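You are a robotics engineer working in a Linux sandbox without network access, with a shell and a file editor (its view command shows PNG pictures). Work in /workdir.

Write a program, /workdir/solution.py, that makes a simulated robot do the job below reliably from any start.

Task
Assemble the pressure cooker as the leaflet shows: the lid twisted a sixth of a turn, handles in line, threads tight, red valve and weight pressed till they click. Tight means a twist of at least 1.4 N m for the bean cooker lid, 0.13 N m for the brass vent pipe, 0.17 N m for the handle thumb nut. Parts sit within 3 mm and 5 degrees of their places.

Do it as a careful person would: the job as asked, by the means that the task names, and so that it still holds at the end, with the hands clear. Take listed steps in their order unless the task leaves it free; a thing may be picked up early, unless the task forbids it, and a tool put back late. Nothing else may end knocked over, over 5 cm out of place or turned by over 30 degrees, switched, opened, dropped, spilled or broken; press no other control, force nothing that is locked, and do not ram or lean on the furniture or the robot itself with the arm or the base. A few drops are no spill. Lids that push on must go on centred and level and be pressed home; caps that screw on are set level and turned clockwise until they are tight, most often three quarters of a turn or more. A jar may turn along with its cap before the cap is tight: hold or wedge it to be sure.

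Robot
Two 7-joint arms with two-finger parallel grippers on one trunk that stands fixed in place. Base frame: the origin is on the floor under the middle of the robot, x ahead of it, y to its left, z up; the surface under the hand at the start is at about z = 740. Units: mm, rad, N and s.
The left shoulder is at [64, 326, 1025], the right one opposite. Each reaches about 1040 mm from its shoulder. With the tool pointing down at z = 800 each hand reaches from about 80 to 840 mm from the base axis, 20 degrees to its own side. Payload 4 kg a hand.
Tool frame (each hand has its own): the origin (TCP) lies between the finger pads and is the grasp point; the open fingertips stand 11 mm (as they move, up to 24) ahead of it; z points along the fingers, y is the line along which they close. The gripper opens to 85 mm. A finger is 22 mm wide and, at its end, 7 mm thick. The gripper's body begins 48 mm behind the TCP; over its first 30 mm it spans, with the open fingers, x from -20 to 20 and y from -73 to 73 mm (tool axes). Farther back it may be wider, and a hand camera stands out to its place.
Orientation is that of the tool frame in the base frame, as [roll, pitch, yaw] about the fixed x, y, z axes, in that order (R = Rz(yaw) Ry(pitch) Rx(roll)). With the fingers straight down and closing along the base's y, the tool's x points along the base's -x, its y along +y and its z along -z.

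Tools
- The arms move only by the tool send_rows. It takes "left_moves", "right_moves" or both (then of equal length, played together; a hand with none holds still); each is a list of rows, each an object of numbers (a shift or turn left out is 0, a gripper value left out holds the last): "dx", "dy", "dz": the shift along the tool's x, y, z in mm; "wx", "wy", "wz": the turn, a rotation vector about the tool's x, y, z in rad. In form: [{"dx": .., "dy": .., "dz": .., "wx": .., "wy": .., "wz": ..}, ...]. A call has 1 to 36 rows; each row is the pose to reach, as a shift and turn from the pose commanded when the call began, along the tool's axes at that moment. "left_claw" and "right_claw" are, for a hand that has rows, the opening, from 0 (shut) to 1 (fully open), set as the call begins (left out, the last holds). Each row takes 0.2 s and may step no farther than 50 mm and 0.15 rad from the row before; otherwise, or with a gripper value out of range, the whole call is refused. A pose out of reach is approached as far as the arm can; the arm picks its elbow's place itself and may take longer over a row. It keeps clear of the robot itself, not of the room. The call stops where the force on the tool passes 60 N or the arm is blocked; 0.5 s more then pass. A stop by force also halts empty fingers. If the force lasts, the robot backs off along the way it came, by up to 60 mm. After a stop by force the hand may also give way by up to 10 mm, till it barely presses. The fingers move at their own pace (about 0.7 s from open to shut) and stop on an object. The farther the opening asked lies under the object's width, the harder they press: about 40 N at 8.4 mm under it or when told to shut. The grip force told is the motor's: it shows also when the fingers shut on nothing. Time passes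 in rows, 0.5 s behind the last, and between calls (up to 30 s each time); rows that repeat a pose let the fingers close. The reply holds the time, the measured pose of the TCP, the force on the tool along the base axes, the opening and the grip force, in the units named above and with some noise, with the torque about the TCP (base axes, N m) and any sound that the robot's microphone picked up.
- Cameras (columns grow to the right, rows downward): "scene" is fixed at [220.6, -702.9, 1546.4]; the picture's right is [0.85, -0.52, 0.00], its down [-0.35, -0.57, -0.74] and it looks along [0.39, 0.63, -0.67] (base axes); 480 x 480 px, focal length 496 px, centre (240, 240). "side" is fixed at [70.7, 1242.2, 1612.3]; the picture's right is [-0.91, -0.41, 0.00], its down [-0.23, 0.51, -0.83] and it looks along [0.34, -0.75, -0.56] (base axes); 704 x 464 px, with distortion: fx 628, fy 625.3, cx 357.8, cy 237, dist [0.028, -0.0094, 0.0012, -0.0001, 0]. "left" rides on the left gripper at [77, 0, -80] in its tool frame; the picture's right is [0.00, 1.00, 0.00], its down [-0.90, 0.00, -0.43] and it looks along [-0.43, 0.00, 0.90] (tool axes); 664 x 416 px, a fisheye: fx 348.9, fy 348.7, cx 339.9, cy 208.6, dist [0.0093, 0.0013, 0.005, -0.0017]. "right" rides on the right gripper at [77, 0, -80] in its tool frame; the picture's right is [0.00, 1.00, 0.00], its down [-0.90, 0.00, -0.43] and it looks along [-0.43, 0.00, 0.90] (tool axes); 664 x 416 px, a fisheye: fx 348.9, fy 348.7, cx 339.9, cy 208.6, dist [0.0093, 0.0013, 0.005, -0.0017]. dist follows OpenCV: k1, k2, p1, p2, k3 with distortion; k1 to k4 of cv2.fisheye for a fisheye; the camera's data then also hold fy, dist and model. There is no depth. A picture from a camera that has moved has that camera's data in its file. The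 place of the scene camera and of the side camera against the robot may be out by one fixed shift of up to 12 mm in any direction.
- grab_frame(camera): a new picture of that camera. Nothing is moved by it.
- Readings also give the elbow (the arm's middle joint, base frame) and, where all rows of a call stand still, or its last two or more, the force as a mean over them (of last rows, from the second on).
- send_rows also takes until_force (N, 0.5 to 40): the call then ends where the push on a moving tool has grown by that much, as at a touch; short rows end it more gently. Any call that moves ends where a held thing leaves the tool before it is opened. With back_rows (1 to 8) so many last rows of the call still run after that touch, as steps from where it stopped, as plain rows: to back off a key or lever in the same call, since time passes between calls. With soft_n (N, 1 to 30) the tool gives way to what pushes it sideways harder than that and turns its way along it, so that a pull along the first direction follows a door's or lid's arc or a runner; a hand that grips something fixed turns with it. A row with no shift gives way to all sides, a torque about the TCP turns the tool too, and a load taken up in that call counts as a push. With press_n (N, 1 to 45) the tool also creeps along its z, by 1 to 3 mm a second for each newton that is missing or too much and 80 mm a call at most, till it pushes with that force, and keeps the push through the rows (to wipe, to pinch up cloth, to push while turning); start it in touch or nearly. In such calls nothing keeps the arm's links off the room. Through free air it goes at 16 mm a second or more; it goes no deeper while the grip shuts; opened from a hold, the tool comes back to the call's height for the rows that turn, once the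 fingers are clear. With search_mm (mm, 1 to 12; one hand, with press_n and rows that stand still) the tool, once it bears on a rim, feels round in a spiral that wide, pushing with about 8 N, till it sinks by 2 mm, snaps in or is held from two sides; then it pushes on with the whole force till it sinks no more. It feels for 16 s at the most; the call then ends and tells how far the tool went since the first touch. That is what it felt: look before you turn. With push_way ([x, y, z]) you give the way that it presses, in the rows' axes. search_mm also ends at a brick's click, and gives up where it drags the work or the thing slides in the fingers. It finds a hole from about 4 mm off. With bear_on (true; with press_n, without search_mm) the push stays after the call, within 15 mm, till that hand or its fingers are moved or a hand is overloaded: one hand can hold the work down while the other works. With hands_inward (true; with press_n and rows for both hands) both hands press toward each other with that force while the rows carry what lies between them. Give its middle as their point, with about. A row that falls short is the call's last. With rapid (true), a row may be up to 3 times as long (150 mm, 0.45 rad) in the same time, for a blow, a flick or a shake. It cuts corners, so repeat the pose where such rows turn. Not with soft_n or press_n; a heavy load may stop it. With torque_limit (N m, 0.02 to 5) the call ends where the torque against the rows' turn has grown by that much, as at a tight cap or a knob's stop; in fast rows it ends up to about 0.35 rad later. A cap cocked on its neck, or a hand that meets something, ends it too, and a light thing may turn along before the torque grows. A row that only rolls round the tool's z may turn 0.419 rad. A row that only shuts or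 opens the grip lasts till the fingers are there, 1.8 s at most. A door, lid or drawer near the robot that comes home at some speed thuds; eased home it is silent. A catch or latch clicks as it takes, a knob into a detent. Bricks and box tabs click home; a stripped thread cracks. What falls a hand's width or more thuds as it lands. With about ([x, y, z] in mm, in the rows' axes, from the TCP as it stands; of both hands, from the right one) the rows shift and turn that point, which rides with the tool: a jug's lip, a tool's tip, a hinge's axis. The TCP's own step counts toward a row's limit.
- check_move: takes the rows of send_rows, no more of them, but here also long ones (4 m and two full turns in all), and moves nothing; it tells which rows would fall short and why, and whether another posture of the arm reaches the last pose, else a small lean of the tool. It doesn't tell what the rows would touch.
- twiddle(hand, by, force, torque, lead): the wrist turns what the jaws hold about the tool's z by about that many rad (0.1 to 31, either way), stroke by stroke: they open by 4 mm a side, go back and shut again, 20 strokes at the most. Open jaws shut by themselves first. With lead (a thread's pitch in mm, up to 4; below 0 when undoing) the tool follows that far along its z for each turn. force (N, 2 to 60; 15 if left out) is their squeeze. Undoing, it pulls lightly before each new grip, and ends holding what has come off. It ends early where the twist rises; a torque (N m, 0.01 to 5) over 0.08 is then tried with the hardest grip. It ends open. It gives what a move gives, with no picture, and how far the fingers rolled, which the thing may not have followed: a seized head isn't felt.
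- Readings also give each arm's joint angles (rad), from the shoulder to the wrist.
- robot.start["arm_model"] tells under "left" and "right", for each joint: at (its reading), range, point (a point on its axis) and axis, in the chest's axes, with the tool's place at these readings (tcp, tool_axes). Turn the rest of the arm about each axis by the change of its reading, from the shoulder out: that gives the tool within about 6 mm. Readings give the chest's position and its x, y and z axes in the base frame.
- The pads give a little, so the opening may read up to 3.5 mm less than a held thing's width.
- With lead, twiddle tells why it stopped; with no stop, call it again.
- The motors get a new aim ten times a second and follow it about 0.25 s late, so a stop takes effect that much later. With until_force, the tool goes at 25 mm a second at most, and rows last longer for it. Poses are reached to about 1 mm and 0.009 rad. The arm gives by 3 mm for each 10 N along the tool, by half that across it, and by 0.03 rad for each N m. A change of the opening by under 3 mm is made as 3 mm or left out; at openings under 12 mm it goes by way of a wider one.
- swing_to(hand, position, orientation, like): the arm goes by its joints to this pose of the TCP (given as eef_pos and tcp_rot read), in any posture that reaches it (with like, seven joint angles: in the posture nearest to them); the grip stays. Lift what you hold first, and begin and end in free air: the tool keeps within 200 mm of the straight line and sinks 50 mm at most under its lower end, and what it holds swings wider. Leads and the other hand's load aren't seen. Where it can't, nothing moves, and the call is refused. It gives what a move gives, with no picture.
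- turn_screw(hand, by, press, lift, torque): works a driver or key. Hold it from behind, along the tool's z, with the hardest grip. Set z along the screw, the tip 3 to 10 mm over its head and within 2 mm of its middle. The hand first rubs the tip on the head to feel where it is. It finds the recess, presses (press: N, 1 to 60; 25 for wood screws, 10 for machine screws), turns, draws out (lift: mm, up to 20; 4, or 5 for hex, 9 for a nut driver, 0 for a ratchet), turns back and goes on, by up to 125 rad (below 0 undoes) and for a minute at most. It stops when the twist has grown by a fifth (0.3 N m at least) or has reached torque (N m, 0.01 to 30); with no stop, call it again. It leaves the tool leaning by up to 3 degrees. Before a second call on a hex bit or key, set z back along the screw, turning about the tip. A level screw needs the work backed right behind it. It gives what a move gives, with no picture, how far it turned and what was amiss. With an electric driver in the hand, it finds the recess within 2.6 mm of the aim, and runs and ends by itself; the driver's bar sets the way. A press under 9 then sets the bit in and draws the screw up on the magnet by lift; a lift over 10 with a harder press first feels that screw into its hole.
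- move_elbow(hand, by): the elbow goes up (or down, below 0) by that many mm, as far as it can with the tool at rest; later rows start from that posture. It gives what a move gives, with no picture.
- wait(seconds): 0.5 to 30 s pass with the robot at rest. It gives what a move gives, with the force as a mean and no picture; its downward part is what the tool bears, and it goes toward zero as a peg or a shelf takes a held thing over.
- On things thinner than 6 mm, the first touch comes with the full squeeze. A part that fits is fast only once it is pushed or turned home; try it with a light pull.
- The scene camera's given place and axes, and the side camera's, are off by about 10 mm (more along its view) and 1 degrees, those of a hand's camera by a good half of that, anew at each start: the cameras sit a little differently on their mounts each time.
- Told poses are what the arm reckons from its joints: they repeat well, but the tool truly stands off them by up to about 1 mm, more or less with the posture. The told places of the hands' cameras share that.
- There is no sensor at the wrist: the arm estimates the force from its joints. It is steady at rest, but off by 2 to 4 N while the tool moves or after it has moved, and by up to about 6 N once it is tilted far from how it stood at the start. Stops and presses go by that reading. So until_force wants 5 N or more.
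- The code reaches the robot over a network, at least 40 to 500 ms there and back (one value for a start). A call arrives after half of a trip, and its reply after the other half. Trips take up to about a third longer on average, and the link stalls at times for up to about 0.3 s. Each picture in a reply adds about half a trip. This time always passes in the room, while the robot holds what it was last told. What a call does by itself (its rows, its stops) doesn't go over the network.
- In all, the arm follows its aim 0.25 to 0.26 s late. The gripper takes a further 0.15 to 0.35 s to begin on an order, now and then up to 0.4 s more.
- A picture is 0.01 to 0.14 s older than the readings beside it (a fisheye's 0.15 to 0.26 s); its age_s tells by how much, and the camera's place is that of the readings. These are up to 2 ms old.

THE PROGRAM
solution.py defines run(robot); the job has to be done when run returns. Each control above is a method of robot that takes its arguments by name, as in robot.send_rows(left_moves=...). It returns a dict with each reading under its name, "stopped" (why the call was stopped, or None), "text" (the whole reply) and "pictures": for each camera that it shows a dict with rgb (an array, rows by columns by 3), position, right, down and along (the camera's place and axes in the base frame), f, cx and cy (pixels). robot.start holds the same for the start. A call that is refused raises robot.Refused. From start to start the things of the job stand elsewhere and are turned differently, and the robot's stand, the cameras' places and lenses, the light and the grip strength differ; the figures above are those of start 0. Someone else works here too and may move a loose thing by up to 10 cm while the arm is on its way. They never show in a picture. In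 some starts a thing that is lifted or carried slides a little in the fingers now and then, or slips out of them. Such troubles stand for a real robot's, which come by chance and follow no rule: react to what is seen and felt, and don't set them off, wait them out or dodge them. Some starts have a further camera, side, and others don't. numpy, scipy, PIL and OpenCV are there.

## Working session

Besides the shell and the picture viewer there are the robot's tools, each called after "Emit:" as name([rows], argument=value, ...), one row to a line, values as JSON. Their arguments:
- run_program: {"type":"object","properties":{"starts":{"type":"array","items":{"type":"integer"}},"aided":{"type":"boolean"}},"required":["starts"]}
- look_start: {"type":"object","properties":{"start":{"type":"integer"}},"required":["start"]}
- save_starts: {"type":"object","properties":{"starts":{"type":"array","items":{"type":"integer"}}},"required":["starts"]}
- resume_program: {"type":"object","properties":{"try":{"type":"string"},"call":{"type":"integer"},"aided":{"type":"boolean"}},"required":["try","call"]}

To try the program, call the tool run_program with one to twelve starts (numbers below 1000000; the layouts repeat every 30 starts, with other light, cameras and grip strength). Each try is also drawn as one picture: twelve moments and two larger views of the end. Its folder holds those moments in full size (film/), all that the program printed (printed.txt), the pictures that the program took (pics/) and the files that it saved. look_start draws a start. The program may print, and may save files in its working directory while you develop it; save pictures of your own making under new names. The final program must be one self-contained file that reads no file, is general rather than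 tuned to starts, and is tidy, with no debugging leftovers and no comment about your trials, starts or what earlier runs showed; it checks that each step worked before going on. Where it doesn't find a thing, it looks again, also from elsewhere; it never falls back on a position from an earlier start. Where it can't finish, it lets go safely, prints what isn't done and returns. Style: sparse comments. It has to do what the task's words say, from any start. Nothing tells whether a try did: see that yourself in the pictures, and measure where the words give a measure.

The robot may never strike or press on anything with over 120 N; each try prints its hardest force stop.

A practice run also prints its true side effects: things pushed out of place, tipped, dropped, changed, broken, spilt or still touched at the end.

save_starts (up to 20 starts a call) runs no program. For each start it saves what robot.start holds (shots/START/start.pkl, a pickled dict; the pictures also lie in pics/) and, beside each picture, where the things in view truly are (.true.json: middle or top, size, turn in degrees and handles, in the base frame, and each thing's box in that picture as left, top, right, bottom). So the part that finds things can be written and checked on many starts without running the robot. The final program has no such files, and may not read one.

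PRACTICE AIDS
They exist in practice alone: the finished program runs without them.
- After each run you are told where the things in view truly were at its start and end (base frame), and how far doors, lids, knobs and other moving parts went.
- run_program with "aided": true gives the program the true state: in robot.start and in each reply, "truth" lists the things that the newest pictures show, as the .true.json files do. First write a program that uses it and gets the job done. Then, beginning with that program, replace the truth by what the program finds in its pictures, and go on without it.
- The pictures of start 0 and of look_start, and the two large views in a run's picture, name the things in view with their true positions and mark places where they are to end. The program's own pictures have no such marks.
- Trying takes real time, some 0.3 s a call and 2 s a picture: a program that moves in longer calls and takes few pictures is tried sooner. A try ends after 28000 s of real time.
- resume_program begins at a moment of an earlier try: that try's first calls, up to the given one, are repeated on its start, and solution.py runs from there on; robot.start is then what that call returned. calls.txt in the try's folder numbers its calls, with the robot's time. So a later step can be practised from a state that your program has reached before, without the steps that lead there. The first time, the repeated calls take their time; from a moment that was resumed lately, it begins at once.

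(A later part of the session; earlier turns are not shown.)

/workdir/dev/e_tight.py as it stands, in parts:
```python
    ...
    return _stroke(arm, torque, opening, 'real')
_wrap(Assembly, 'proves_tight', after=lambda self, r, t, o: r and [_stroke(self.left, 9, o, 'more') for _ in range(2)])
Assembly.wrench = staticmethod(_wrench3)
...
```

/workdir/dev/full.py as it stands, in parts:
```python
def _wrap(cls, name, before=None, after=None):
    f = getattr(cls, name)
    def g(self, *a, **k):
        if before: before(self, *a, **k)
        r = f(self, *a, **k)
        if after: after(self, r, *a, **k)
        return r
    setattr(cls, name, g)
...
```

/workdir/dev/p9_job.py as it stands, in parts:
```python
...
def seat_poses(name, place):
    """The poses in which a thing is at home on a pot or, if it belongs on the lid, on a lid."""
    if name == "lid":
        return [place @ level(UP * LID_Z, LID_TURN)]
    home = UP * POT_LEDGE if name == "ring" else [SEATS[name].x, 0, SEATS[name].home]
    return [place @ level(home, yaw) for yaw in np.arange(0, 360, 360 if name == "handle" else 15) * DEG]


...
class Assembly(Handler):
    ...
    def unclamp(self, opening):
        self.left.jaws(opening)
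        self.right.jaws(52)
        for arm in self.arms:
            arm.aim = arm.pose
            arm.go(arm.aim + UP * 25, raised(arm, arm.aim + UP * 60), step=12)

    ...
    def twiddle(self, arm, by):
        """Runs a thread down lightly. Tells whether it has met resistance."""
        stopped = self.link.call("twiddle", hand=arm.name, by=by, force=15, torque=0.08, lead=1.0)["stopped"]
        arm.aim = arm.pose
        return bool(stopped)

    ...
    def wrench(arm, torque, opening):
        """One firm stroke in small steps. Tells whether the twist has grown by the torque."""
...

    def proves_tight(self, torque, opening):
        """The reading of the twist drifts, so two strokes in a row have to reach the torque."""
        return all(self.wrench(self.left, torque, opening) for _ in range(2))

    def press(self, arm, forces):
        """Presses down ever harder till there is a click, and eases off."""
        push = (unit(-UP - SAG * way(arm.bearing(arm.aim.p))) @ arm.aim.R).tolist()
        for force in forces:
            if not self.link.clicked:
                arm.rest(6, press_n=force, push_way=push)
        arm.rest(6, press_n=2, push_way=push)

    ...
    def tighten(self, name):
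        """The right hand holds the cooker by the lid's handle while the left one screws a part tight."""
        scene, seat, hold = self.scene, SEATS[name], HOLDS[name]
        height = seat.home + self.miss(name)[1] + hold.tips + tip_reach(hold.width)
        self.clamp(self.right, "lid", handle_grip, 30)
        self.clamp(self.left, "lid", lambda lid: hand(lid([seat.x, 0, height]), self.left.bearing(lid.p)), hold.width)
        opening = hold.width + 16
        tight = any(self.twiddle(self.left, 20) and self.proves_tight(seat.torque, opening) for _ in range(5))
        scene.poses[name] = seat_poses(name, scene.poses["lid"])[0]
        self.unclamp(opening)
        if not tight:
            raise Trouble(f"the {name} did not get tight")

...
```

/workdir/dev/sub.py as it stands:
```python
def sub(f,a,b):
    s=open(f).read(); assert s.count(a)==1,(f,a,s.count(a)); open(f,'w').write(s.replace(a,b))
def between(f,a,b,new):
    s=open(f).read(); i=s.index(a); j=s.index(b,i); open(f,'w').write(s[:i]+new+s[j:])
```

Emit:
run_program(starts=[334,458,520,582,303,644], aided=true)

```text
start 334: the program ran to its end; ended at 2010 s after 793 calls; force stops 0; side effects: none; picture: runs/066_start334/film.png
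truly, at the start (base frame, mm): bean cooker pot middle [600.0, -32.0, 801.0], turned -90.0 degrees; cooker sealing ring middle [707.0, -404.0, 745.0], turned -65.0 degrees; cooker lid handle middle [424.0, 100.0, 749.0], turned -85.0 degrees; valve washer middle [459.0, -220.0, 759.0], turned -93.0 degrees; bean cooker lid middle [651.0, 401.0, 773.0], turned 27.0 degrees; handle thumb nut middle [411.0, -102.0, 746.0], turned -78.0 degrees; red safety valve middle [736.0, -146.0, 750.0], turned -131.0 degrees; brass vent pipe middle [586.0, -402.0, 749.0], turned 163.0 degrees; valve weight middle [401.0, -39.0, 756.0], turned -8.0 degrees; valve board middle [455.0, -275.0, 753.0], turned -93.0 degrees
truly, at the end (base frame, mm): bean cooker pot middle [582.0, -41.0, 801.0], turned -88.0 degrees; cooker sealing ring middle [579.0, 30.0, 862.0], turned -19.0 degrees; cooker lid handle middle [587.0, -122.0, 900.0], turned -87.0 degrees; valve washer middle [579.0, 30.0, 899.0], turned -87.0 degrees; bean cooker lid middle [581.0, 1.0, 888.0], turned -87.0 degrees; handle thumb nut middle [583.0, -45.0, 915.0], turned -123.0 degrees; red safety valve middle [577.0, 85.0, 897.0], turned -106.0 degrees; brass vent pipe middle [579.0, 30.0, 918.0], turned -71.0 degrees; valve weight middle [579.0, 30.0, 930.0], turned -39.0 degrees; valve board middle [455.0, -275.0, 753.0], turned -93.0 degrees
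#793 The cooker is assembled.
cpu 181 lid 0/-0/1 han 1/0 nut 0/1 val 0/0 was 0/1 pip 0/1 wei 0/0

start 458: the program ran to its end; ended at 1805 s after 799 calls; force stops 0; side effects: none; picture: runs/066_start458/film.png
truly, at the start (base frame, mm): bean cooker pot middle [738.0, -131.0, 801.0], turned -85.0 degrees; cooker sealing ring middle [744.0, -478.0, 745.0], turned -91.0 degrees; cooker lid handle middle [554.0, 3.0, 749.0], turned -110.0 degrees; valve washer middle [542.0, -323.0, 759.0], turned -88.0 degrees; bean cooker lid middle [727.0, 251.0, 773.0], turned 4.0 degrees; handle thumb nut middle [745.0, -382.0, 756.0], turned -79.0 degrees; red safety valve middle [519.0, -182.0, 750.0], turned 155.0 degrees; brass vent pipe middle [673.0, -491.0, 751.0], turned 43.0 degrees; valve weight middle [536.0, -514.0, 766.0], turned -47.0 degrees; valve board middle [544.0, -378.0, 753.0], turned -88.0 degrees
truly, at the end (base frame, mm): bean cooker pot middle [594.0, -37.0, 801.0], turned -82.0 degrees; cooker sealing ring middle [583.0, 34.0, 862.0], turned -37.0 degrees; cooker lid handle middle [606.0, -117.0, 900.0], turned -81.0 degrees; valve washer middle [584.0, 34.0, 899.0], turned 0.0 degrees; bean cooker lid middle [588.0, 5.0, 888.0], turned -82.0 degrees; handle thumb nut middle [595.0, -41.0, 915.0], turned -53.0 degrees; red safety valve middle [576.0, 88.0, 897.0], turned -126.0 degrees; brass vent pipe middle [584.0, 34.0, 918.0], turned 84.0 degrees; valve weight middle [584.0, 34.0, 930.0], turned 19.0 degrees; valve board middle [544.0, -378.0, 753.0], turned -88.0 degrees
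#799 The cooker is assembled.
cpu 189 lid 0/-0/0 han 1/0 nut 1/1 val 0/0 was 0/1 pip 0/1 wei 0/0

start 520: the program ran to its end; ended at 1926 s after 817 calls; force stops 0; side effects: none; picture: runs/066_start520/film.png
truly, at the start (base frame, mm): bean cooker pot middle [703.0, 113.0, 801.0], turned -100.0 degrees; cooker sealing ring middle [707.0, -344.0, 745.0], turned -146.0 degrees; cooker lid handle middle [520.0, 257.0, 749.0], turned 77.0 degrees; valve washer middle [515.0, -95.0, 759.0], turned -90.0 degrees; bean cooker lid middle [678.0, 560.0, 773.0], turned 14.0 degrees; handle thumb nut middle [464.0, -169.0, 746.0], turned 159.0 degrees; red safety valve middle [463.0, -338.0, 750.0], turned 92.0 degrees; brass vent pipe middle [550.0, -290.0, 759.0], turned -64.0 degrees; valve weight middle [693.0, -363.0, 755.0], turned -161.0 degrees; valve board middle [515.0, -150.0, 753.0], turned -90.0 degrees
truly, at the end (base frame, mm): bean cooker pot middle [564.0, 42.0, 801.0], turned -67.0 degrees; cooker sealing ring middle [535.0, 107.0, 862.0], turned -92.0 degrees; cooker lid handle middle [596.0, -31.0, 900.0], turned -66.0 degrees; valve washer middle [537.0, 108.0, 899.0], turned -31.0 degrees; bean cooker lid middle [548.0, 81.0, 888.0], turned -67.0 degrees; handle thumb nut middle [566.0, 39.0, 915.0], turned -178.0 degrees; red safety valve middle [514.0, 158.0, 897.0], turned 154.0 degrees; brass vent pipe middle [536.0, 107.0, 918.0], turned -95.0 degrees; valve weight middle [536.0, 107.0, 930.0], turned 94.0 degrees
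#817 The cooker is assembled.
cpu 192 lid 1/-0/0 han 1/0 nut 0/1 val 1/0 was 0/1 pip 1/1 wei 1/0

start 582: the program ran to its end; ended at 1916 s after 799 calls; force stops 0; side effects: none; picture: runs/066_start582/film.png
truly, at the start (base frame, mm): bean cooker pot middle [650.0, -132.0, 801.0], turned -90.0 degrees; cooker sealing ring middle [764.0, -524.0, 745.0], turned 0.0 degrees; cooker lid handle middle [500.0, 134.0, 749.0], turned 95.0 degrees; valve washer middle [515.0, -295.0, 759.0], turned -90.0 degrees; bean cooker lid middle [688.0, 234.0, 773.0], turned 109.0 degrees; handle thumb nut middle [625.0, -605.0, 746.0], turned 14.0 degrees; red safety valve middle [451.0, -351.0, 750.0], turned -156.0 degrees; brass vent pipe middle [449.0, -426.0, 749.0], turned -105.0 degrees; valve weight middle [707.0, -358.0, 756.0], turned 151.0 degrees; valve board middle [515.0, -350.0, 753.0], turned -90.0 degrees
truly, at the end (base frame, mm): bean cooker pot middle [582.0, -50.0, 801.0], turned -88.0 degrees; cooker sealing ring middle [578.0, 22.0, 862.0], turned 63.0 degrees; cooker lid handle middle [584.0, -130.0, 900.0], turned -88.0 degrees; valve washer middle [580.0, 22.0, 899.0], turned -78.0 degrees; bean cooker lid middle [580.0, -7.0, 888.0], turned -88.0 degrees; handle thumb nut middle [582.0, -53.0, 915.0], turned 57.0 degrees; red safety valve middle [578.0, 77.0, 897.0], turned -129.0 degrees; brass vent pipe middle [579.0, 22.0, 918.0], turned -133.0 degrees; valve weight middle [579.0, 22.0, 930.0], turned -172.0 degrees; valve board middle [515.0, -350.0, 753.0], turned -90.0 degrees
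#799 The cooker is assembled.
cpu 182 lid 1/-0/0 han 1/0 nut 0/1 val 1/0 was 1/1 pip 0/1 wei 0/0

start 303: the program ran to its end; ended at 2267 s after 933 calls; force stops 0; side effects: none; picture: runs/066_start303/film.png
truly, at the start (base frame, mm): bean cooker pot middle [745.0, -20.0, 801.0], turned -104.0 degrees; cooker sealing ring middle [733.0, -373.0, 745.0], turned -75.0 degrees; cooker lid handle middle [542.0, 103.0, 749.0], turned -76.0 degrees; valve washer middle [545.0, -117.0, 759.0], turned -88.0 degrees; bean cooker lid middle [738.0, 416.0, 773.0], turned 121.0 degrees; handle thumb nut middle [658.0, -408.0, 753.0], turned 12.0 degrees; red safety valve middle [740.0, -357.0, 750.0], turned 92.0 degrees; brass vent pipe middle [694.0, -305.0, 750.0], turned -44.0 degrees; valve weight middle [573.0, -445.0, 756.0], turned 112.0 degrees; valve board middle [547.0, -172.0, 753.0], turned -88.0 degrees
truly, at the end (base frame, mm): bean cooker pot middle [582.0, 11.0, 801.0], turned -73.0 degrees; cooker sealing ring middle [561.0, 79.0, 862.0], turned -20.0 degrees; cooker lid handle middle [607.0, -65.0, 900.0], turned -72.0 degrees; valve washer middle [561.0, 79.0, 899.0], turned -88.0 degrees; bean cooker lid middle [570.0, 52.0, 888.0], turned -73.0 degrees; handle thumb nut middle [583.0, 8.0, 915.0], turned 39.0 degrees; red safety valve middle [544.0, 132.0, 897.0], turned 157.0 degrees; brass vent pipe middle [561.0, 80.0, 918.0], turned -72.0 degrees; valve weight middle [561.0, 80.0, 930.0], turned 153.0 degrees
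#631 the right arm row 7 (right hand): the held thing left the tool.
#933 The cooker is assembled.
cpu 203 lid 1/-0/0 han 0/0 nut 0/1 val 1/0 was 1/1 pip 1/1 wei 1/0

start 644: the program ran to its end; ended at 2126 s after 991 calls; force stops 0; side effects: none; picture: runs/066_start644/film.png
truly, at the start (base frame, mm): bean cooker pot middle [721.0, 109.0, 801.0], turned -83.0 degrees; cooker sealing ring middle [812.0, -334.0, 745.0], turned -70.0 degrees; cooker lid handle middle [535.0, 220.0, 749.0], turned -99.0 degrees; valve washer middle [550.0, -84.0, 759.0], turned -90.0 degrees; bean cooker lid middle [758.0, 506.0, 773.0], turned -178.0 degrees; handle thumb nut middle [516.0, -20.0, 756.0], turned -65.0 degrees; red safety valve middle [634.0, -149.0, 750.0], turned -122.0 degrees; brass vent pipe middle [511.0, 59.0, 749.0], turned -10.0 degrees; valve weight middle [567.0, -249.0, 766.0], turned -59.0 degrees; valve board middle [550.0, -139.0, 753.0], turned -90.0 degrees
truly, at the end (base frame, mm): bean cooker pot middle [612.0, 35.0, 801.0], turned -83.0 degrees; cooker sealing ring middle [602.0, 106.0, 862.0], turned -31.0 degrees; cooker lid handle middle [622.0, -45.0, 900.0], turned -82.0 degrees; valve washer middle [603.0, 106.0, 899.0], turned -109.0 degrees; bean cooker lid middle [606.0, 77.0, 888.0], turned -83.0 degrees; handle thumb nut middle [612.0, 31.0, 915.0], turned -80.0 degrees; red safety valve middle [596.0, 160.0, 897.0], turned -113.0 degrees; brass vent pipe middle [603.0, 106.0, 918.0], turned 114.0 degrees; valve weight middle [603.0, 106.0, 930.0], turned 20.0 degrees
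#991 The cooker is assembled.
cpu 214 lid 1/-0/0 han 1/0 nut 1/1 val 0/0 was 1/1 pip 1/1 wei 1/0
```

```bash
cd /workdir && cat dev/p[1-9]_*.py > solution.py; for d in runs/066_start*; do echo $d; grep -h "^TIGHT [np]\|HEARD" $d/log.txt | sed 's/ lid [-0-9.]* |/ |/' | cut -c7-150; done
```

```text
runs/066_start303
nut real True turned 10 | 14(2) 10 11(3) -10 -3 -2 -17(2) 9 7(4) 34(6) 28(8) 29(10)
nut real True turned 3 | 33(2) 59(3)
nut more False turned 3 | 28 33(1) 13 41 20 8 26 16 4 -10 -17 14 35 20(2) 47 47 29 39 11 2 1 12 -9 -20 6 34 30(3) 39
nut more False turned 2 | 19 36 30(1) 28 20 26 20 11 3 -16 -6 -1 6 35 43 22(2) 35 15 16 11 11 -4 -5 2 -5 11 15 37
pipe real True turned 5 | 19 7(1) 17 13 14 1 12 -6 -11 -13 -15 -13 -5(0) 23(1) 33(3) 30(5)
pipe real True turned 2 | 14 21 21(1) 18 13 16 12 -0 -2 -5 -13 3 -13(0) -30 6 27 43(2)
pipe more False turned 4 | 35 24(1) 24 43 21 15 6 6 9 -6 -8 0 -14 -24 -32 8(0) 30(1) 44(2) 50 44(3) 33 35 28 29(4) 23 31 -2 17
pipe more False turned 3 | 34(1) 43 21 27 28(2) 18 16 15 12 11 8 -1 4 -4(1) -8 -11 -9 17 29 53(2) 46 37 31(3) 36 31 32 32 25
runs/066_start334
nut real True turned 5 | 37(2) 44(5)
nut real True turned 2 | 14(-1) 28(0) 41(2)
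nut more False turned 9 | -13 -1 8 16(1) 12(4) 17(6) 21(7) 10 16(8) 25 19 17 9 1 -8 -17 -12 0 11 14 10 13(9) 11 15 9 7 -2 -1
nut more False turned 2 | 4 -3 -13 -24 -12 0 18 28 26 16(1) 30 24 18 5 -8 -8 -15 6 27 33 20 13(2) 5 8 1 5 5 -9
pipe real True turned 10 | 11(1) 9 9 10 -8 -9 -17 -17(0) -3(-4) 3(-1) 9(1) 20(3) 26(5) 24(8) 29(10)
pipe real True turned 2 | 26 18 7(1) 14 -1 -6 -4 -4 -14 -9(0) -18 -7 -7 34 45 41(2)
pipe more False turned 3 | 31 33 27(1) 23 12 8 -10 -12 -24 -31 -32 -32(0) -37 -26 1 23 38(1) 31 36(2) 27 21(3) 24 33 29 3 7 -3 -12
pipe more False turned 3 | 28 31(1) 28 30 29 25 17 0 3 -11 -7 -16 -18 -35 -32(0) -8 18(1) 34 21 33(2) 40 22 18(3) 11 14 6 10 7
runs/066_start458
nut real True turned 7 | 23(3) 30(5) 26(7)
nut real True turned 5 | -2 18 28(1) 21(3) 35(5)
nut more False turned 5 | 11 13 12 34 30 40(2) 32(4) 31 33 34 26 13 21 11 2 9 -3 14 23 36(5) 35 30 23 22 26 26 21 21
nut more False turned 2 | 13 10 24 18 9 23 46(1) 42 50 42 27 28 18 22 19 9 12 9 4 19(2) 28 30 24 24 35 16 17 4
pipe real True turned 13 | 6(3) 8(6) 17(9) 7(10) 8(11) 16 14 8(12) 4 0 -2 -10 -12(13) -25 -10 -6 2 -14 -18(12) -30 -28 -31 -24 11 36(13) 31
pipe real True turned 1 | -23 -18 8 49 46(1)
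pipe more False turned 2 | -11(-1) -19 -1 5 34(0) 30 18(1) 18 15 22 11 26(2) 13 8 12 11 1 4 -6 -12 -18 -13(1) -12 -12 18 36(2) 36 33
pipe more False turned 2 | -7 -2 -10 20 43 49(1) 44 45 29 28(2) 15 5 24 13 10 4 7 11 12 8 -4 -6 -8 -19 -12 18 43 34
runs/066_start520
nut real True turned 14 | 19(2) 4(3) 10 -1 8 -7 3 9 1(5) 20(8) 33(10) 26(12) 32(14)
nut real True turned 3 | 34(1) 28(3) 23
nut more False turned 3 | 23 25(1) 21 23 24 20 24 17 9 5 1 -5 13 23 41(2) 31 23 23 22 19 17 8 -1 4 -6 9 29(3) 37
nut more False turned 2 | 6 24 34 32 36(1) 33 19 14 21 12 13 12 4 16 37 36 28(2) 37 30 27 19 23 21 5 9 4 18 26
pipe real True turned 9 | 24(2) 20(4) 27(7) 32(9)
pipe real True turned 2 | -12(-1) -15 15 26(0) 33(2)
pipe more False turned 4 | -11 -18 -18(-1) 3 34(0) 46(2) 47 30(3) 29 28 31(4) 28 28 20 17 5 7 15 3 -2 -4 -2 -12 -16 -24(3) 5 24(4) 33
pipe more False turned 2 | -21 -19 -19 -23(-1) -7 24(0) 42 39(1) 30 32 29 29(2) 25 25 15 14 12 2 6 3 -4 -3 1 -10 -17 -33(1) 2 20(2)
runs/066_start582
nut real True turned 6 | 28(2) 25(4) 40(6)
nut real True turned 6 | -1 28 15 20(2) 41(4) 28(6)
nut more False turned 2 | 2 12 -8 11 33 41(1) 33 31 28 19 31 32 31 16 6 9 20 29 31(2) 20 17 33 18 7 6 12 7 -2
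nut more False turned 2 | -5 7 -10 -3 14 31 41(1) 32 29 13 24 16 20 19 10 -2 1 6 27 29(2) 27 25 18 18 17 -17 2 -3
pipe real True turned 16 | 1(3) 3(4) 13 0 -7 -4 -14 0(-5) 13(-2) 8(1) 4(4) 22(6) 3(9) 25(12) 33(14) 55(16)
pipe real True turned 1 | 45 23(1) 22
pipe more False turned 4 | 29 18 7 3(1) 6 -0 -7 4 -23 -6 1(0) -11 -18 -26 6 28 19(1) 46(2) 25 30 39(3) 26 20 18 12 15(4) 16 -7
pipe more False turned 2 | 36 30 29 34 26 27(1) 26 5 10 8 5(0) -3 14 -2 -11 -16 20 41(1) 52 29 45(2) 59 27 35 15 32 35 14
runs/066_start644
nut real True turned 6 | 30(2) 28(4) 29(6)
nut real False turned 6 | 5 23 23(1) 11(3) 24(4) 18 10 11 24(5) 24 22 -1 1 1 -8 18 16 19 28 6 27(6) 7 17 16 -1 5 -9 5
nut real False turned 2 | 5 -3 -9 14 21 31(1) 18 11 28 16 -1 3 0 1 8 14 16 22 22(2) 22 31 15 3 12 1 -8 10 -3
nut real True turned 1 | 13 1 6 22 29 26 13 22 29 18(1) 10 14 2 -0 -0 -4 23 26 42
nut real True turned 0 | 1 -12 -8 6 18 38 21
nut more False turned 2 | 19 25 9 8 37 46(1) 42 31 38 24 14 9 15 1 -1 -15 14 16 23(2) 40 27 26 24 23 31 16 10 13
nut more False turned 2 | 8 21 19 5 6 33 29 36(1) 35 9 32 41 20 16 0 11 13 21 21 31 31 32(2) 28 21 35 25 -3 5
pipe real True turned 17 | 9(3) 15(5) 5 10 -11(6) -25 4(5) -16 -14 -14 3 -0(7) 15(9) 9(11) 28(13) 24(15) 41(17)
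pipe real True turned 1 | 14 26(1) 13 15 9 3 -1 13 -6 -2 7 -15 -9 -23 -6 13 37 31(2)
pipe more False turned 3 | 33 30 25 29 26 11 7 13 8 -9 0 -8 4 -7 -20 -1 13 29(2) 37 26 41(3) 37 26 30 14 8 4 16
pipe more False turned 2 | 35 31(1) 37 19 11 7 25 22 0 7 -5 2 2 -18 -9 -19 -1 18 57 30(2) 32 39 49 28 30 11 17 35
```

```bash
cd /workdir/dev && python3 - <<'E'
from sub import *
between('p9_job.py','    def proves_tight(','    def press(','''    def screw_tight(self, arm, torque, opening):
        """Tells whether two strokes have reached the torque; the reading drifts too much to go by one."""
        reached = 0
        for _ in range(9):
            if self.twiddle(arm, 20) and self.wrench(arm, torque, opening):
                reached += 1
            if reached == 2:
                return True
        return False

''')
sub('p9_job.py','''        opening = hold.width + 16
        tight = any(self.twiddle(self.left, 20) and self.proves_tight(seat.torque, opening) for _ in range(5))
        scene.poses[name] = seat_poses(name, scene.poses["lid"])[0]
        self.unclamp(opening)
''','''        tight = self.screw_tight(self.left, seat.torque, hold.width + 16)
        scene.poses[name] = seat_poses(name, scene.poses["lid"])[0]
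        self.unclamp(hold.width + 16)
''')
sub('e_tight.py',"""_wrap(Assembly, 'proves_tight', after=lambda self, r, t, o:""","""_wrap(Assembly, 'screw_tight', after=lambda self, r, a, t, o:""")
E
cd /workdir; cat dev/p[1-9]_*.py > solution.py; python3 -m py_compile solution.py && awk 'length>120' solution.py | wc -l; cp solution.py dev/final_067.py; diff dev/final_064.py solution.py
```

```text
0
1827a1828,1837
>     def screw_tight(self, arm, torque, opening):
>         """Tells whether two strokes have reached the torque; the reading drifts too much to go by one."""
>         reached = 0
>         for _ in range(9):
>             if self.twiddle(arm, 20) and self.wrench(arm, torque, opening):
>                 reached += 1
>             if reached == 2:
>                 return True
>         return False
> 
1878,1879c1888
<         opening = hold.width + 16
<         tight = any(self.twiddle(self.left, 20) and self.wrench(self.left, seat.torque, opening) for _ in range(5))
---
>         tight = self.screw_tight(self.left, seat.torque, hold.width + 16)
1881c1890
<         self.unclamp(opening)
---
>         self.unclamp(hold.width + 16)
```

Emit:
run_program(starts=[675,706,737,768,799,830,861,892,923,954,985,1016], aided=false)

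```text
start 675: the program ran to its end; ended at 1949 s after 653 calls; force stops 0; side effects: none; picture: runs/067_start675/film.png
truly, at the start (base frame, mm): bean cooker pot middle [626.0, 9.0, 801.0], turned -93.0 degrees; cooker sealing ring middle [678.0, -291.0, 745.0], turned -88.0 degrees; cooker lid handle middle [441.0, 235.0, 749.0], turned -95.0 degrees; valve washer middle [465.0, -145.0, 759.0], turned -90.0 degrees; bean cooker lid middle [635.0, 408.0, 773.0], turned 114.0 degrees; handle thumb nut middle [545.0, -277.0, 746.0], turned 148.0 degrees; red safety valve middle [402.0, -333.0, 750.0], turned 75.0 degrees; brass vent pipe middle [409.0, -9.0, 749.0], turned 41.0 degrees; valve weight middle [522.0, -389.0, 755.0], turned -30.0 degrees; valve board middle [465.0, -200.0, 753.0], turned -90.0 degrees
truly, at the end (base frame, mm): bean cooker pot middle [555.0, -14.0, 801.0], turned -92.0 degrees; cooker sealing ring middle [557.0, 57.0, 862.0], turned -60.0 degrees; cooker lid handle middle [552.0, -93.0, 900.0], turned -91.0 degrees; valve washer middle [557.0, 58.0, 899.0], turned 150.0 degrees; bean cooker lid middle [556.0, 29.0, 888.0], turned -92.0 degrees; handle thumb nut middle [555.0, -17.0, 915.0], turned 163.0 degrees; red safety valve middle [558.0, 113.0, 897.0], turned 121.0 degrees; brass vent pipe middle [557.0, 58.0, 918.0], turned 51.0 degrees; valve weight middle [557.0, 58.0, 930.0], turned 8.0 degrees; valve board middle [465.0, -200.0, 753.0], turned -90.0 degrees
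The cooker is assembled.

start 706: the program ran to its end; ended at 1669 s after 627 calls; force stops 0; side effects: none; picture: runs/067_start706/film.png
truly, at the start (base frame, mm): bean cooker pot middle [650.0, -32.0, 801.0], turned -90.0 degrees; cooker sealing ring middle [775.0, -358.0, 745.0], turned 168.0 degrees; cooker lid handle middle [540.0, 302.0, 749.0], turned 130.0 degrees; valve washer middle [509.0, -211.0, 759.0], turned -88.0 degrees; bean cooker lid middle [789.0, 418.0, 773.0], turned 12.0 degrees; handle thumb nut middle [723.0, -267.0, 752.0], turned -113.0 degrees; red safety valve middle [603.0, 182.0, 750.0], turned 132.0 degrees; brass vent pipe middle [717.0, -363.0, 749.0], turned 108.0 degrees; valve weight middle [602.0, -240.0, 756.0], turned -74.0 degrees; valve board middle [511.0, -266.0, 753.0], turned -88.0 degrees; pressure cooker leaflet middle [921.0, 6.0, 873.0], turned -80.0 degrees
truly, at the end (base frame, mm): bean cooker pot middle [491.0, -41.0, 801.0], turned -119.0 degrees; cooker sealing ring middle [525.0, 21.0, 862.0], turned -145.0 degrees; cooker lid handle middle [452.0, -111.0, 900.0], turned -119.0 degrees; valve washer middle [526.0, 21.0, 899.0], turned -84.0 degrees; bean cooker lid middle [511.0, -4.0, 888.0], turned -119.0 degrees; handle thumb nut middle [489.0, -44.0, 915.0], turned -69.0 degrees; red safety valve middle [553.0, 69.0, 897.0], turned 107.0 degrees; brass vent pipe middle [526.0, 21.0, 918.0], turned -38.0 degrees; valve weight middle [526.0, 21.0, 930.0], turned -47.0 degrees; valve board middle [511.0, -266.0, 753.0], turned -88.0 degrees
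Setback: the jaws missed the valve.
The cooker is assembled.

start 737: the program ran to its end; ended at 1984 s after 724 calls; force stops 0; side effects: none; picture: runs/067_start737/film.png
truly, at the start (base frame, mm): bean cooker pot middle [652.0, 58.0, 801.0], turned -87.0 degrees; cooker sealing ring middle [821.0, -324.0, 745.0], turned 71.0 degrees; cooker lid handle middle [484.0, 283.0, 749.0], turned 177.0 degrees; valve washer middle [441.0, -105.0, 759.0], turned -87.0 degrees; bean cooker lid middle [665.0, 472.0, 773.0], turned 20.0 degrees; handle thumb nut middle [505.0, 104.0, 746.0], turned -111.0 degrees; red safety valve middle [431.0, 137.0, 750.0], turned 49.0 degrees; brass vent pipe middle [434.0, -256.0, 759.0], turned 179.0 degrees; valve weight middle [532.0, -223.0, 756.0], turned -25.0 degrees; valve board middle [444.0, -160.0, 753.0], turned -87.0 degrees
truly, at the end (base frame, mm): bean cooker pot middle [598.0, -4.0, 801.0], turned -88.0 degrees; cooker sealing ring middle [595.0, 67.0, 862.0], turned 100.0 degrees; cooker lid handle middle [602.0, -85.0, 900.0], turned -88.0 degrees; valve washer middle [596.0, 67.0, 899.0], turned -171.0 degrees; bean cooker lid middle [597.0, 38.0, 888.0], turned -88.0 degrees; handle thumb nut middle [599.0, -8.0, 915.0], turned -45.0 degrees; red safety valve middle [594.0, 122.0, 897.0], turned -19.0 degrees; brass vent pipe middle [596.0, 67.0, 918.0], turned 171.0 degrees; valve weight middle [596.0, 67.0, 930.0], turned 19.0 degrees
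Setback: the left arm was stopped: stopped in row 15 (left hand): the held thing left the tool; the commanded pose is now the measured one.
Setback: the left arm was stopped: stopped in row 5 (left hand): the held thing left the tool; the commanded pose is now the measured one.
Setback: the right arm was stopped: stopped in row 16 (right hand): the held thing left the tool; the commanded pose is now the measured one.
The cooker is assembled.

start 768: the program ran to its end; ended at 1900 s after 688 calls; force stops 0; side effects: none; picture: runs/067_start768/film.png
truly, at the start (base frame, mm): bean cooker pot middle [693.0, -136.0, 801.0], turned -84.0 degrees; cooker sealing ring middle [814.0, -526.0, 745.0], turned 16.0 degrees; cooker lid handle middle [523.0, 132.0, 749.0], turned -103.0 degrees; valve washer middle [495.0, -267.0, 759.0], turned -88.0 degrees; bean cooker lid middle [722.0, 290.0, 773.0], turned 6.0 degrees; handle thumb nut middle [495.0, -57.0, 746.0], turned -32.0 degrees; red safety valve middle [570.0, -380.0, 750.0], turned -22.0 degrees; brass vent pipe middle [452.0, -298.0, 752.0], turned 176.0 degrees; valve weight middle [779.0, -555.0, 756.0], turned 146.0 degrees; valve board middle [497.0, -322.0, 753.0], turned -88.0 degrees
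truly, at the end (base frame, mm): bean cooker pot middle [587.0, -52.0, 801.0], turned -82.0 degrees; cooker sealing ring middle [577.0, 19.0, 862.0], turned 55.0 degrees; cooker lid handle middle [600.0, -131.0, 900.0], turned -81.0 degrees; valve washer middle [577.0, 19.0, 899.0], turned -62.0 degrees; bean cooker lid middle [581.0, -10.0, 888.0], turned -81.0 degrees; handle thumb nut middle [588.0, -56.0, 915.0], turned -36.0 degrees; red safety valve middle [568.0, 73.0, 897.0], turned 23.0 degrees; brass vent pipe middle [577.0, 19.0, 918.0], turned -89.0 degrees; valve weight middle [577.0, 19.0, 930.0], turned -162.0 degrees; valve board middle [497.0, -322.0, 753.0], turned -88.0 degrees
The cooker is assembled.

start 799: the program ran to its end; ended at 1844 s after 667 calls; force stops 0; side effects: none; picture: runs/067_start799/film.png
truly, at the start (base frame, mm): bean cooker pot middle [707.0, 14.0, 801.0], turned -97.0 degrees; cooker sealing ring middle [719.0, -416.0, 745.0], turned -174.0 degrees; cooker lid handle middle [488.0, 107.0, 749.0], turned -85.0 degrees; valve washer middle [514.0, -121.0, 759.0], turned -92.0 degrees; bean cooker lid middle [692.0, 422.0, 773.0], turned 130.0 degrees; handle thumb nut middle [798.0, -255.0, 746.0], turned -38.0 degrees; red safety valve middle [492.0, -181.0, 760.0], turned -72.0 degrees; brass vent pipe middle [760.0, -301.0, 749.0], turned 69.0 degrees; valve weight middle [459.0, -95.0, 756.0], turned -172.0 degrees; valve board middle [513.0, -176.0, 753.0], turned -92.0 degrees
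truly, at the end (base frame, mm): bean cooker pot middle [595.0, 8.0, 801.0], turned -65.0 degrees; cooker sealing ring middle [564.0, 73.0, 862.0], turned -133.0 degrees; cooker lid handle middle [628.0, -65.0, 900.0], turned -65.0 degrees; valve washer middle [565.0, 73.0, 899.0], turned -75.0 degrees; bean cooker lid middle [577.0, 47.0, 888.0], turned -65.0 degrees; handle thumb nut middle [596.0, 5.0, 915.0], turned -6.0 degrees; red safety valve middle [542.0, 123.0, 897.0], turned -69.0 degrees; brass vent pipe middle [565.0, 73.0, 918.0], turned -62.0 degrees; valve weight middle [565.0, 73.0, 930.0], turned -127.0 degrees; valve board middle [513.0, -176.0, 753.0], turned -92.0 degrees
Setback: the right arm was stopped: stopped in row 9 (right hand): the held thing left the tool; the commanded pose is now the measured one.
The cooker is assembled.

start 830: the program ran to its end; ended at 1757 s after 660 calls; force stops 0; side effects: none; picture: runs/067_start830/film.png
truly, at the start (base frame, mm): bean cooker pot middle [652.0, -18.0, 801.0], turned -89.0 degrees; cooker sealing ring middle [654.0, -430.0, 745.0], turned -95.0 degrees; cooker lid handle middle [472.0, 19.0, 749.0], turned -74.0 degrees; valve washer middle [453.0, -290.0, 759.0], turned -95.0 degrees; bean cooker lid middle [658.0, 378.0, 773.0], turned 58.0 degrees; handle thumb nut middle [712.0, -355.0, 756.0], turned 32.0 degrees; red safety valve middle [444.0, -122.0, 750.0], turned 83.0 degrees; brass vent pipe middle [450.0, -413.0, 759.0], turned -87.0 degrees; valve weight middle [540.0, -372.0, 756.0], turned -82.0 degrees; valve board middle [448.0, -345.0, 753.0], turned -95.0 degrees
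truly, at the end (base frame, mm): bean cooker pot middle [583.0, -38.0, 801.0], turned -87.0 degrees; cooker sealing ring middle [579.0, 33.0, 862.0], turned -48.0 degrees; cooker lid handle middle [588.0, -118.0, 900.0], turned -86.0 degrees; valve washer middle [579.0, 33.0, 899.0], turned -126.0 degrees; bean cooker lid middle [581.0, 5.0, 888.0], turned -87.0 degrees; handle thumb nut middle [584.0, -41.0, 915.0], turned 97.0 degrees; red safety valve middle [576.0, 88.0, 897.0], turned 110.0 degrees; brass vent pipe middle [579.0, 34.0, 918.0], turned 115.0 degrees; valve weight middle [579.0, 34.0, 930.0], turned -41.0 degrees; valve board middle [448.0, -345.0, 753.0], turned -95.0 degrees
The cooker is assembled.

start 861: the program ran to its end; ended at 1898 s after 615 calls; force stops 0; side effects: none; picture: runs/067_start861/film.png
truly, at the start (base frame, mm): bean cooker pot middle [638.0, -69.0, 801.0], turned -78.0 degrees; cooker sealing ring middle [700.0, -444.0, 745.0], turned 39.0 degrees; cooker lid handle middle [436.0, 142.0, 749.0], turned -88.0 degrees; valve washer middle [445.0, -286.0, 759.0], turned -85.0 degrees; bean cooker lid middle [617.0, 315.0, 773.0], turned 102.0 degrees; handle thumb nut middle [570.0, -342.0, 746.0], turned -37.0 degrees; red safety valve middle [619.0, -306.0, 750.0], turned -86.0 degrees; brass vent pipe middle [473.0, -490.0, 749.0], turned 175.0 degrees; valve weight middle [411.0, -27.0, 756.0], turned -64.0 degrees; valve board middle [450.0, -341.0, 753.0], turned -85.0 degrees
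truly, at the end (base frame, mm): bean cooker pot middle [599.0, -40.0, 801.0], turned -78.0 degrees; cooker sealing ring middle [584.0, 30.0, 862.0], turned 80.0 degrees; cooker lid handle middle [615.0, -119.0, 900.0], turned -78.0 degrees; valve washer middle [585.0, 30.0, 899.0], turned -64.0 degrees; bean cooker lid middle [590.0, 1.0, 888.0], turned -78.0 degrees; handle thumb nut middle [600.0, -44.0, 915.0], turned -17.0 degrees; red safety valve middle [573.0, 84.0, 897.0], turned -49.0 degrees; brass vent pipe middle [584.0, 30.0, 918.0], turned 90.0 degrees; valve weight middle [584.0, 30.0, 930.0], turned 6.0 degrees; valve board middle [450.0, -341.0, 753.0], turned -85.0 degrees
The cooker is assembled.

start 892: the program ran to its end; ended at 2131 s after 831 calls; force stops 0; side effects: none; picture: runs/067_start892/film.png
truly, at the start (base frame, mm): bean cooker pot middle [650.0, -82.0, 801.0], turned -90.0 degrees; cooker sealing ring middle [756.0, -422.0, 745.0], turned -104.0 degrees; cooker lid handle middle [480.0, 121.0, 749.0], turned -80.0 degrees; valve washer middle [513.0, -209.0, 759.0], turned -90.0 degrees; bean cooker lid middle [714.0, 279.0, 773.0], turned -66.0 degrees; handle thumb nut middle [596.0, -512.0, 746.0], turned 0.0 degrees; red safety valve middle [510.0, -44.0, 750.0], turned -72.0 degrees; brass vent pipe middle [777.0, -186.0, 749.0], turned 5.0 degrees; valve weight middle [745.0, -267.0, 756.0], turned 110.0 degrees; valve board middle [513.0, -264.0, 753.0], turned -90.0 degrees
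truly, at the end (base frame, mm): bean cooker pot middle [585.0, -50.0, 801.0], turned -73.0 degrees; cooker sealing ring middle [564.0, 19.0, 862.0], turned -51.0 degrees; cooker lid handle middle [607.0, -126.0, 900.0], turned -73.0 degrees; valve washer middle [565.0, 19.0, 899.0], turned -40.0 degrees; bean cooker lid middle [573.0, -9.0, 888.0], turned -74.0 degrees; handle thumb nut middle [586.0, -53.0, 915.0], turned 51.0 degrees; red safety valve middle [549.0, 72.0, 897.0], turned 118.0 degrees; brass vent pipe middle [564.0, 19.0, 918.0], turned -101.0 degrees; valve weight middle [564.0, 19.0, 930.0], turned -167.0 degrees; valve board middle [513.0, -264.0, 753.0], turned -90.0 degrees
Setback: the right arm was stopped: stopped in row 9 (right hand): the held thing left the tool; the commanded pose is now the measured one.
Setback: the right arm was stopped: stopped in row 10 (right hand): the held thing left the tool; the commanded pose is now the measured one.
Setback: the right arm was stopped: stopped in row 7 (right hand): the held thing left the tool; the commanded pose is now the measured one.
Setback: the right arm was stopped: stopped in row 6 (right hand): the held thing left the tool; the commanded pose is now the measured one.
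The cooker is assembled.

start 923: the program ran to its end; ended at 1834 s after 668 calls; force stops 0; side effects: none; picture: runs/067_start923/film.png
truly, at the start (base frame, mm): bean cooker pot middle [696.0, 11.0, 801.0], turned -92.0 degrees; cooker sealing ring middle [673.0, -378.0, 745.0], turned 98.0 degrees; cooker lid handle middle [516.0, 131.0, 749.0], turned -97.0 degrees; valve washer middle [504.0, -92.0, 759.0], turned -91.0 degrees; bean cooker lid middle [711.0, 362.0, 773.0], turned 177.0 degrees; handle thumb nut middle [606.0, -209.0, 746.0], turned 16.0 degrees; red safety valve middle [444.0, 157.0, 750.0], turned -37.0 degrees; brass vent pipe middle [637.0, -391.0, 749.0], turned 49.0 degrees; valve weight middle [483.0, -307.0, 756.0], turned -79.0 degrees; valve board middle [503.0, -147.0, 753.0], turned -91.0 degrees
truly, at the end (base frame, mm): bean cooker pot middle [566.0, 57.0, 801.0], turned -75.0 degrees; cooker sealing ring middle [547.0, 126.0, 862.0], turned 143.0 degrees; cooker lid handle middle [585.0, -21.0, 900.0], turned -76.0 degrees; valve washer middle [547.0, 126.0, 899.0], turned -27.0 degrees; bean cooker lid middle [555.0, 98.0, 888.0], turned -76.0 degrees; handle thumb nut middle [566.0, 53.0, 915.0], turned 22.0 degrees; red safety valve middle [534.0, 179.0, 897.0], turned -27.0 degrees; brass vent pipe middle [548.0, 126.0, 918.0], turned -97.0 degrees; valve weight middle [548.0, 126.0, 930.0], turned -122.0 degrees
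The cooker is assembled.

start 954: the program ran to its end; ended at 2083 s after 852 calls; force stops 0; side effects: none; picture: runs/067_start954/film.png
truly, at the start (base frame, mm): bean cooker pot middle [650.0, -132.0, 801.0], turned -90.0 degrees; cooker sealing ring middle [702.0, -467.0, 745.0], turned 7.0 degrees; cooker lid handle middle [479.0, 52.0, 749.0], turned -95.0 degrees; valve washer middle [491.0, -281.0, 759.0], turned -88.0 degrees; bean cooker lid middle [667.0, 218.0, 773.0], turned -103.0 degrees; handle thumb nut middle [838.0, -358.0, 746.0], turned 133.0 degrees; red safety valve middle [668.0, -416.0, 750.0], turned 25.0 degrees; brass vent pipe middle [639.0, -512.0, 750.0], turned 43.0 degrees; valve weight middle [628.0, -356.0, 756.0], turned -43.0 degrees; valve board middle [493.0, -336.0, 753.0], turned -88.0 degrees
truly, at the end (base frame, mm): bean cooker pot middle [573.0, -60.0, 801.0], turned -73.0 degrees; cooker sealing ring middle [552.0, 9.0, 862.0], turned 55.0 degrees; cooker lid handle middle [593.0, -137.0, 900.0], turned -74.0 degrees; valve washer middle [552.0, 9.0, 899.0], turned -49.0 degrees; bean cooker lid middle [559.0, -19.0, 888.0], turned -74.0 degrees; handle thumb nut middle [572.0, -64.0, 915.0], turned 169.0 degrees; red safety valve middle [537.0, 62.0, 897.0], turned -179.0 degrees; brass vent pipe middle [552.0, 9.0, 918.0], turned -129.0 degrees; valve weight middle [552.0, 9.0, 930.0], turned -2.0 degrees; valve board middle [493.0, -336.0, 753.0], turned -88.0 degrees
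Setback: the right arm was stopped: stopped in row 7 (right hand): the held thing left the tool; the commanded pose is now the measured one.
Setback: the right arm was stopped: stopped in row 5 (right hand): the held thing left the tool; the commanded pose is now the measured one.
Setback: the right arm was stopped: stopped in row 10 (right hand): the held thing left the tool; the commanded pose is now the measured one.
Setback: swing_to was refused: it found no way there; nothing moved.
Setback: the right arm fell short.
Setback: the right arm fell short.
Setback: the right arm was stopped: stopped in row 8 (right hand): the held thing left the tool; the commanded pose is now the measured one.
The cooker is assembled.

start 985: the program ran to its end; ended at 1682 s after 622 calls; force stops 0; side effects: none; picture: runs/067_start985/film.png
truly, at the start (base frame, mm): bean cooker pot middle [657.0, 59.0, 801.0], turned -108.0 degrees; cooker sealing ring middle [678.0, -289.0, 745.0], turned -79.0 degrees; cooker lid handle middle [427.0, 217.0, 749.0], turned -89.0 degrees; valve washer middle [442.0, -134.0, 759.0], turned -85.0 degrees; bean cooker lid middle [632.0, 469.0, 773.0], turned 116.0 degrees; handle thumb nut middle [535.0, -283.0, 746.0], turned -129.0 degrees; red safety valve middle [735.0, -272.0, 750.0], turned -173.0 degrees; brass vent pipe middle [759.0, -201.0, 749.0], turned 28.0 degrees; valve weight middle [629.0, -312.0, 756.0], turned -76.0 degrees; valve board middle [447.0, -189.0, 753.0], turned -85.0 degrees
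truly, at the end (base frame, mm): bean cooker pot middle [551.0, -6.0, 801.0], turned -91.0 degrees; cooker sealing ring middle [553.0, 66.0, 862.0], turned -54.0 degrees; cooker lid handle middle [549.0, -86.0, 900.0], turned -91.0 degrees; valve washer middle [553.0, 66.0, 899.0], turned -118.0 degrees; bean cooker lid middle [552.0, 37.0, 888.0], turned -91.0 degrees; handle thumb nut middle [551.0, -9.0, 915.0], turned -115.0 degrees; red safety valve middle [554.0, 121.0, 897.0], turned -135.0 degrees; brass vent pipe middle [553.0, 66.0, 918.0], turned 53.0 degrees; valve weight middle [553.0, 66.0, 930.0], turned -31.0 degrees; valve board middle [447.0, -189.0, 753.0], turned -85.0 degrees
The cooker is assembled.

start 1016: the program ran to its end; ended at 2055 s after 730 calls; force stops 0; side effects: none; picture: runs/067_start1016/film.png
truly, at the start (base frame, mm): bean cooker pot middle [612.0, -44.0, 801.0], turned -90.0 degrees; cooker sealing ring middle [633.0, -357.0, 745.0], turned -99.0 degrees; cooker lid handle middle [439.0, 172.0, 749.0], turned -102.0 degrees; valve washer middle [449.0, -219.0, 759.0], turned -89.0 degrees; bean cooker lid middle [660.0, 352.0, 773.0], turned 169.0 degrees; handle thumb nut middle [430.0, -33.0, 746.0], turned 156.0 degrees; red safety valve middle [690.0, -357.0, 750.0], turned -153.0 degrees; brass vent pipe middle [612.0, -273.0, 759.0], turned 102.0 degrees; valve weight middle [561.0, -414.0, 766.0], turned -122.0 degrees; valve board middle [450.0, -274.0, 753.0], turned -89.0 degrees
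truly, at the end (base frame, mm): bean cooker pot middle [587.0, -2.0, 801.0], turned -74.0 degrees; cooker sealing ring middle [567.0, 67.0, 862.0], turned -52.0 degrees; cooker lid handle middle [609.0, -78.0, 900.0], turned -74.0 degrees; valve washer middle [567.0, 67.0, 899.0], turned -98.0 degrees; bean cooker lid middle [575.0, 39.0, 888.0], turned -74.0 degrees; handle thumb nut middle [588.0, -5.0, 915.0], turned -94.0 degrees; red safety valve middle [551.0, 120.0, 898.0], turned 8.0 degrees; brass vent pipe middle [567.0, 67.0, 918.0], turned 51.0 degrees; valve weight middle [567.0, 67.0, 930.0], turned -88.0 degrees; valve board middle [450.0, -274.0, 753.0], turned -89.0 degrees
Setback: the left arm was stopped: stopped in row 4 (left hand): the held thing left the tool; the commanded pose is now the measured one.
The cooker is assembled.
```

```bash
cd /workdir && cmp solution.py dev/final_067.py && echo "solution = final_067"; tail -2 runs/067_start1016/calls.txt; grep -n -v "send_rows$\|grab_frame$" runs/067_start954/calls.txt | cut -c1-120 | tr '\n' ';'; ls runs/067_start954/film runs/067_start954/pics | head -30
```

```text
solution = final_067
729 2053.8 s send_rows
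730 2055.2 s swing_to
1:1 7.7 s swing_to;2:2 15.5 s swing_to;22:22 38.0 s swing_to;32:32 59.2 s swing_to;40:40 80.5 s swing_to;55:55 133.9 s swing_to;79:79 183.2 s swing_to;99:99 227.3 s swing_to;108:108 249.1 s swing_to;146:146 326.6 s swing_to;185:185 408.7 s swing_to;222:222 474.7 s swing_to;268:268 580.6 s swing_to;315:315 724.6 s twiddle;338:338 837.6 s twiddle;339:339 903.1 s twiddle;356:356 936.4 s twiddle;379:379 967.5 s swing_to;388:388 993.9 s swing_to;408:408 1030.2 s swing_to;544:544 1337.0 s swing_to;593:593 1435.3 s swing_to;636:636 1523.3 s swing_to;644:644 1543.8 s swing_to;652:652 1556.0 s swing_to;707:707 1721.4 s twiddle;730:730 1843.4 s twiddle;756:756 1888.0 s twiddle;791:791 1933.6 s swing_to;799:799 1960.7 s swing_to;851:851 2082.9 s swing_to;runs/067_start954/film:
00_0s.png
01_58s.png
02_114s.png
03_188s.png
04_300s.png
05_429s.png
06_676s.png
07_951s.png
08_1173s.png
09_1444s.png
10_1721s.png
11_2083s.png

runs/067_start954/pics:
000_left.json
000_left.png
000_right.json
000_right.png
000_scene.json
000_scene.png
000_side.json
000_side.png
007_left.json
007_left.png
010_left.json
010_left.png
014_right.json
014_right.png
017_right.json
```

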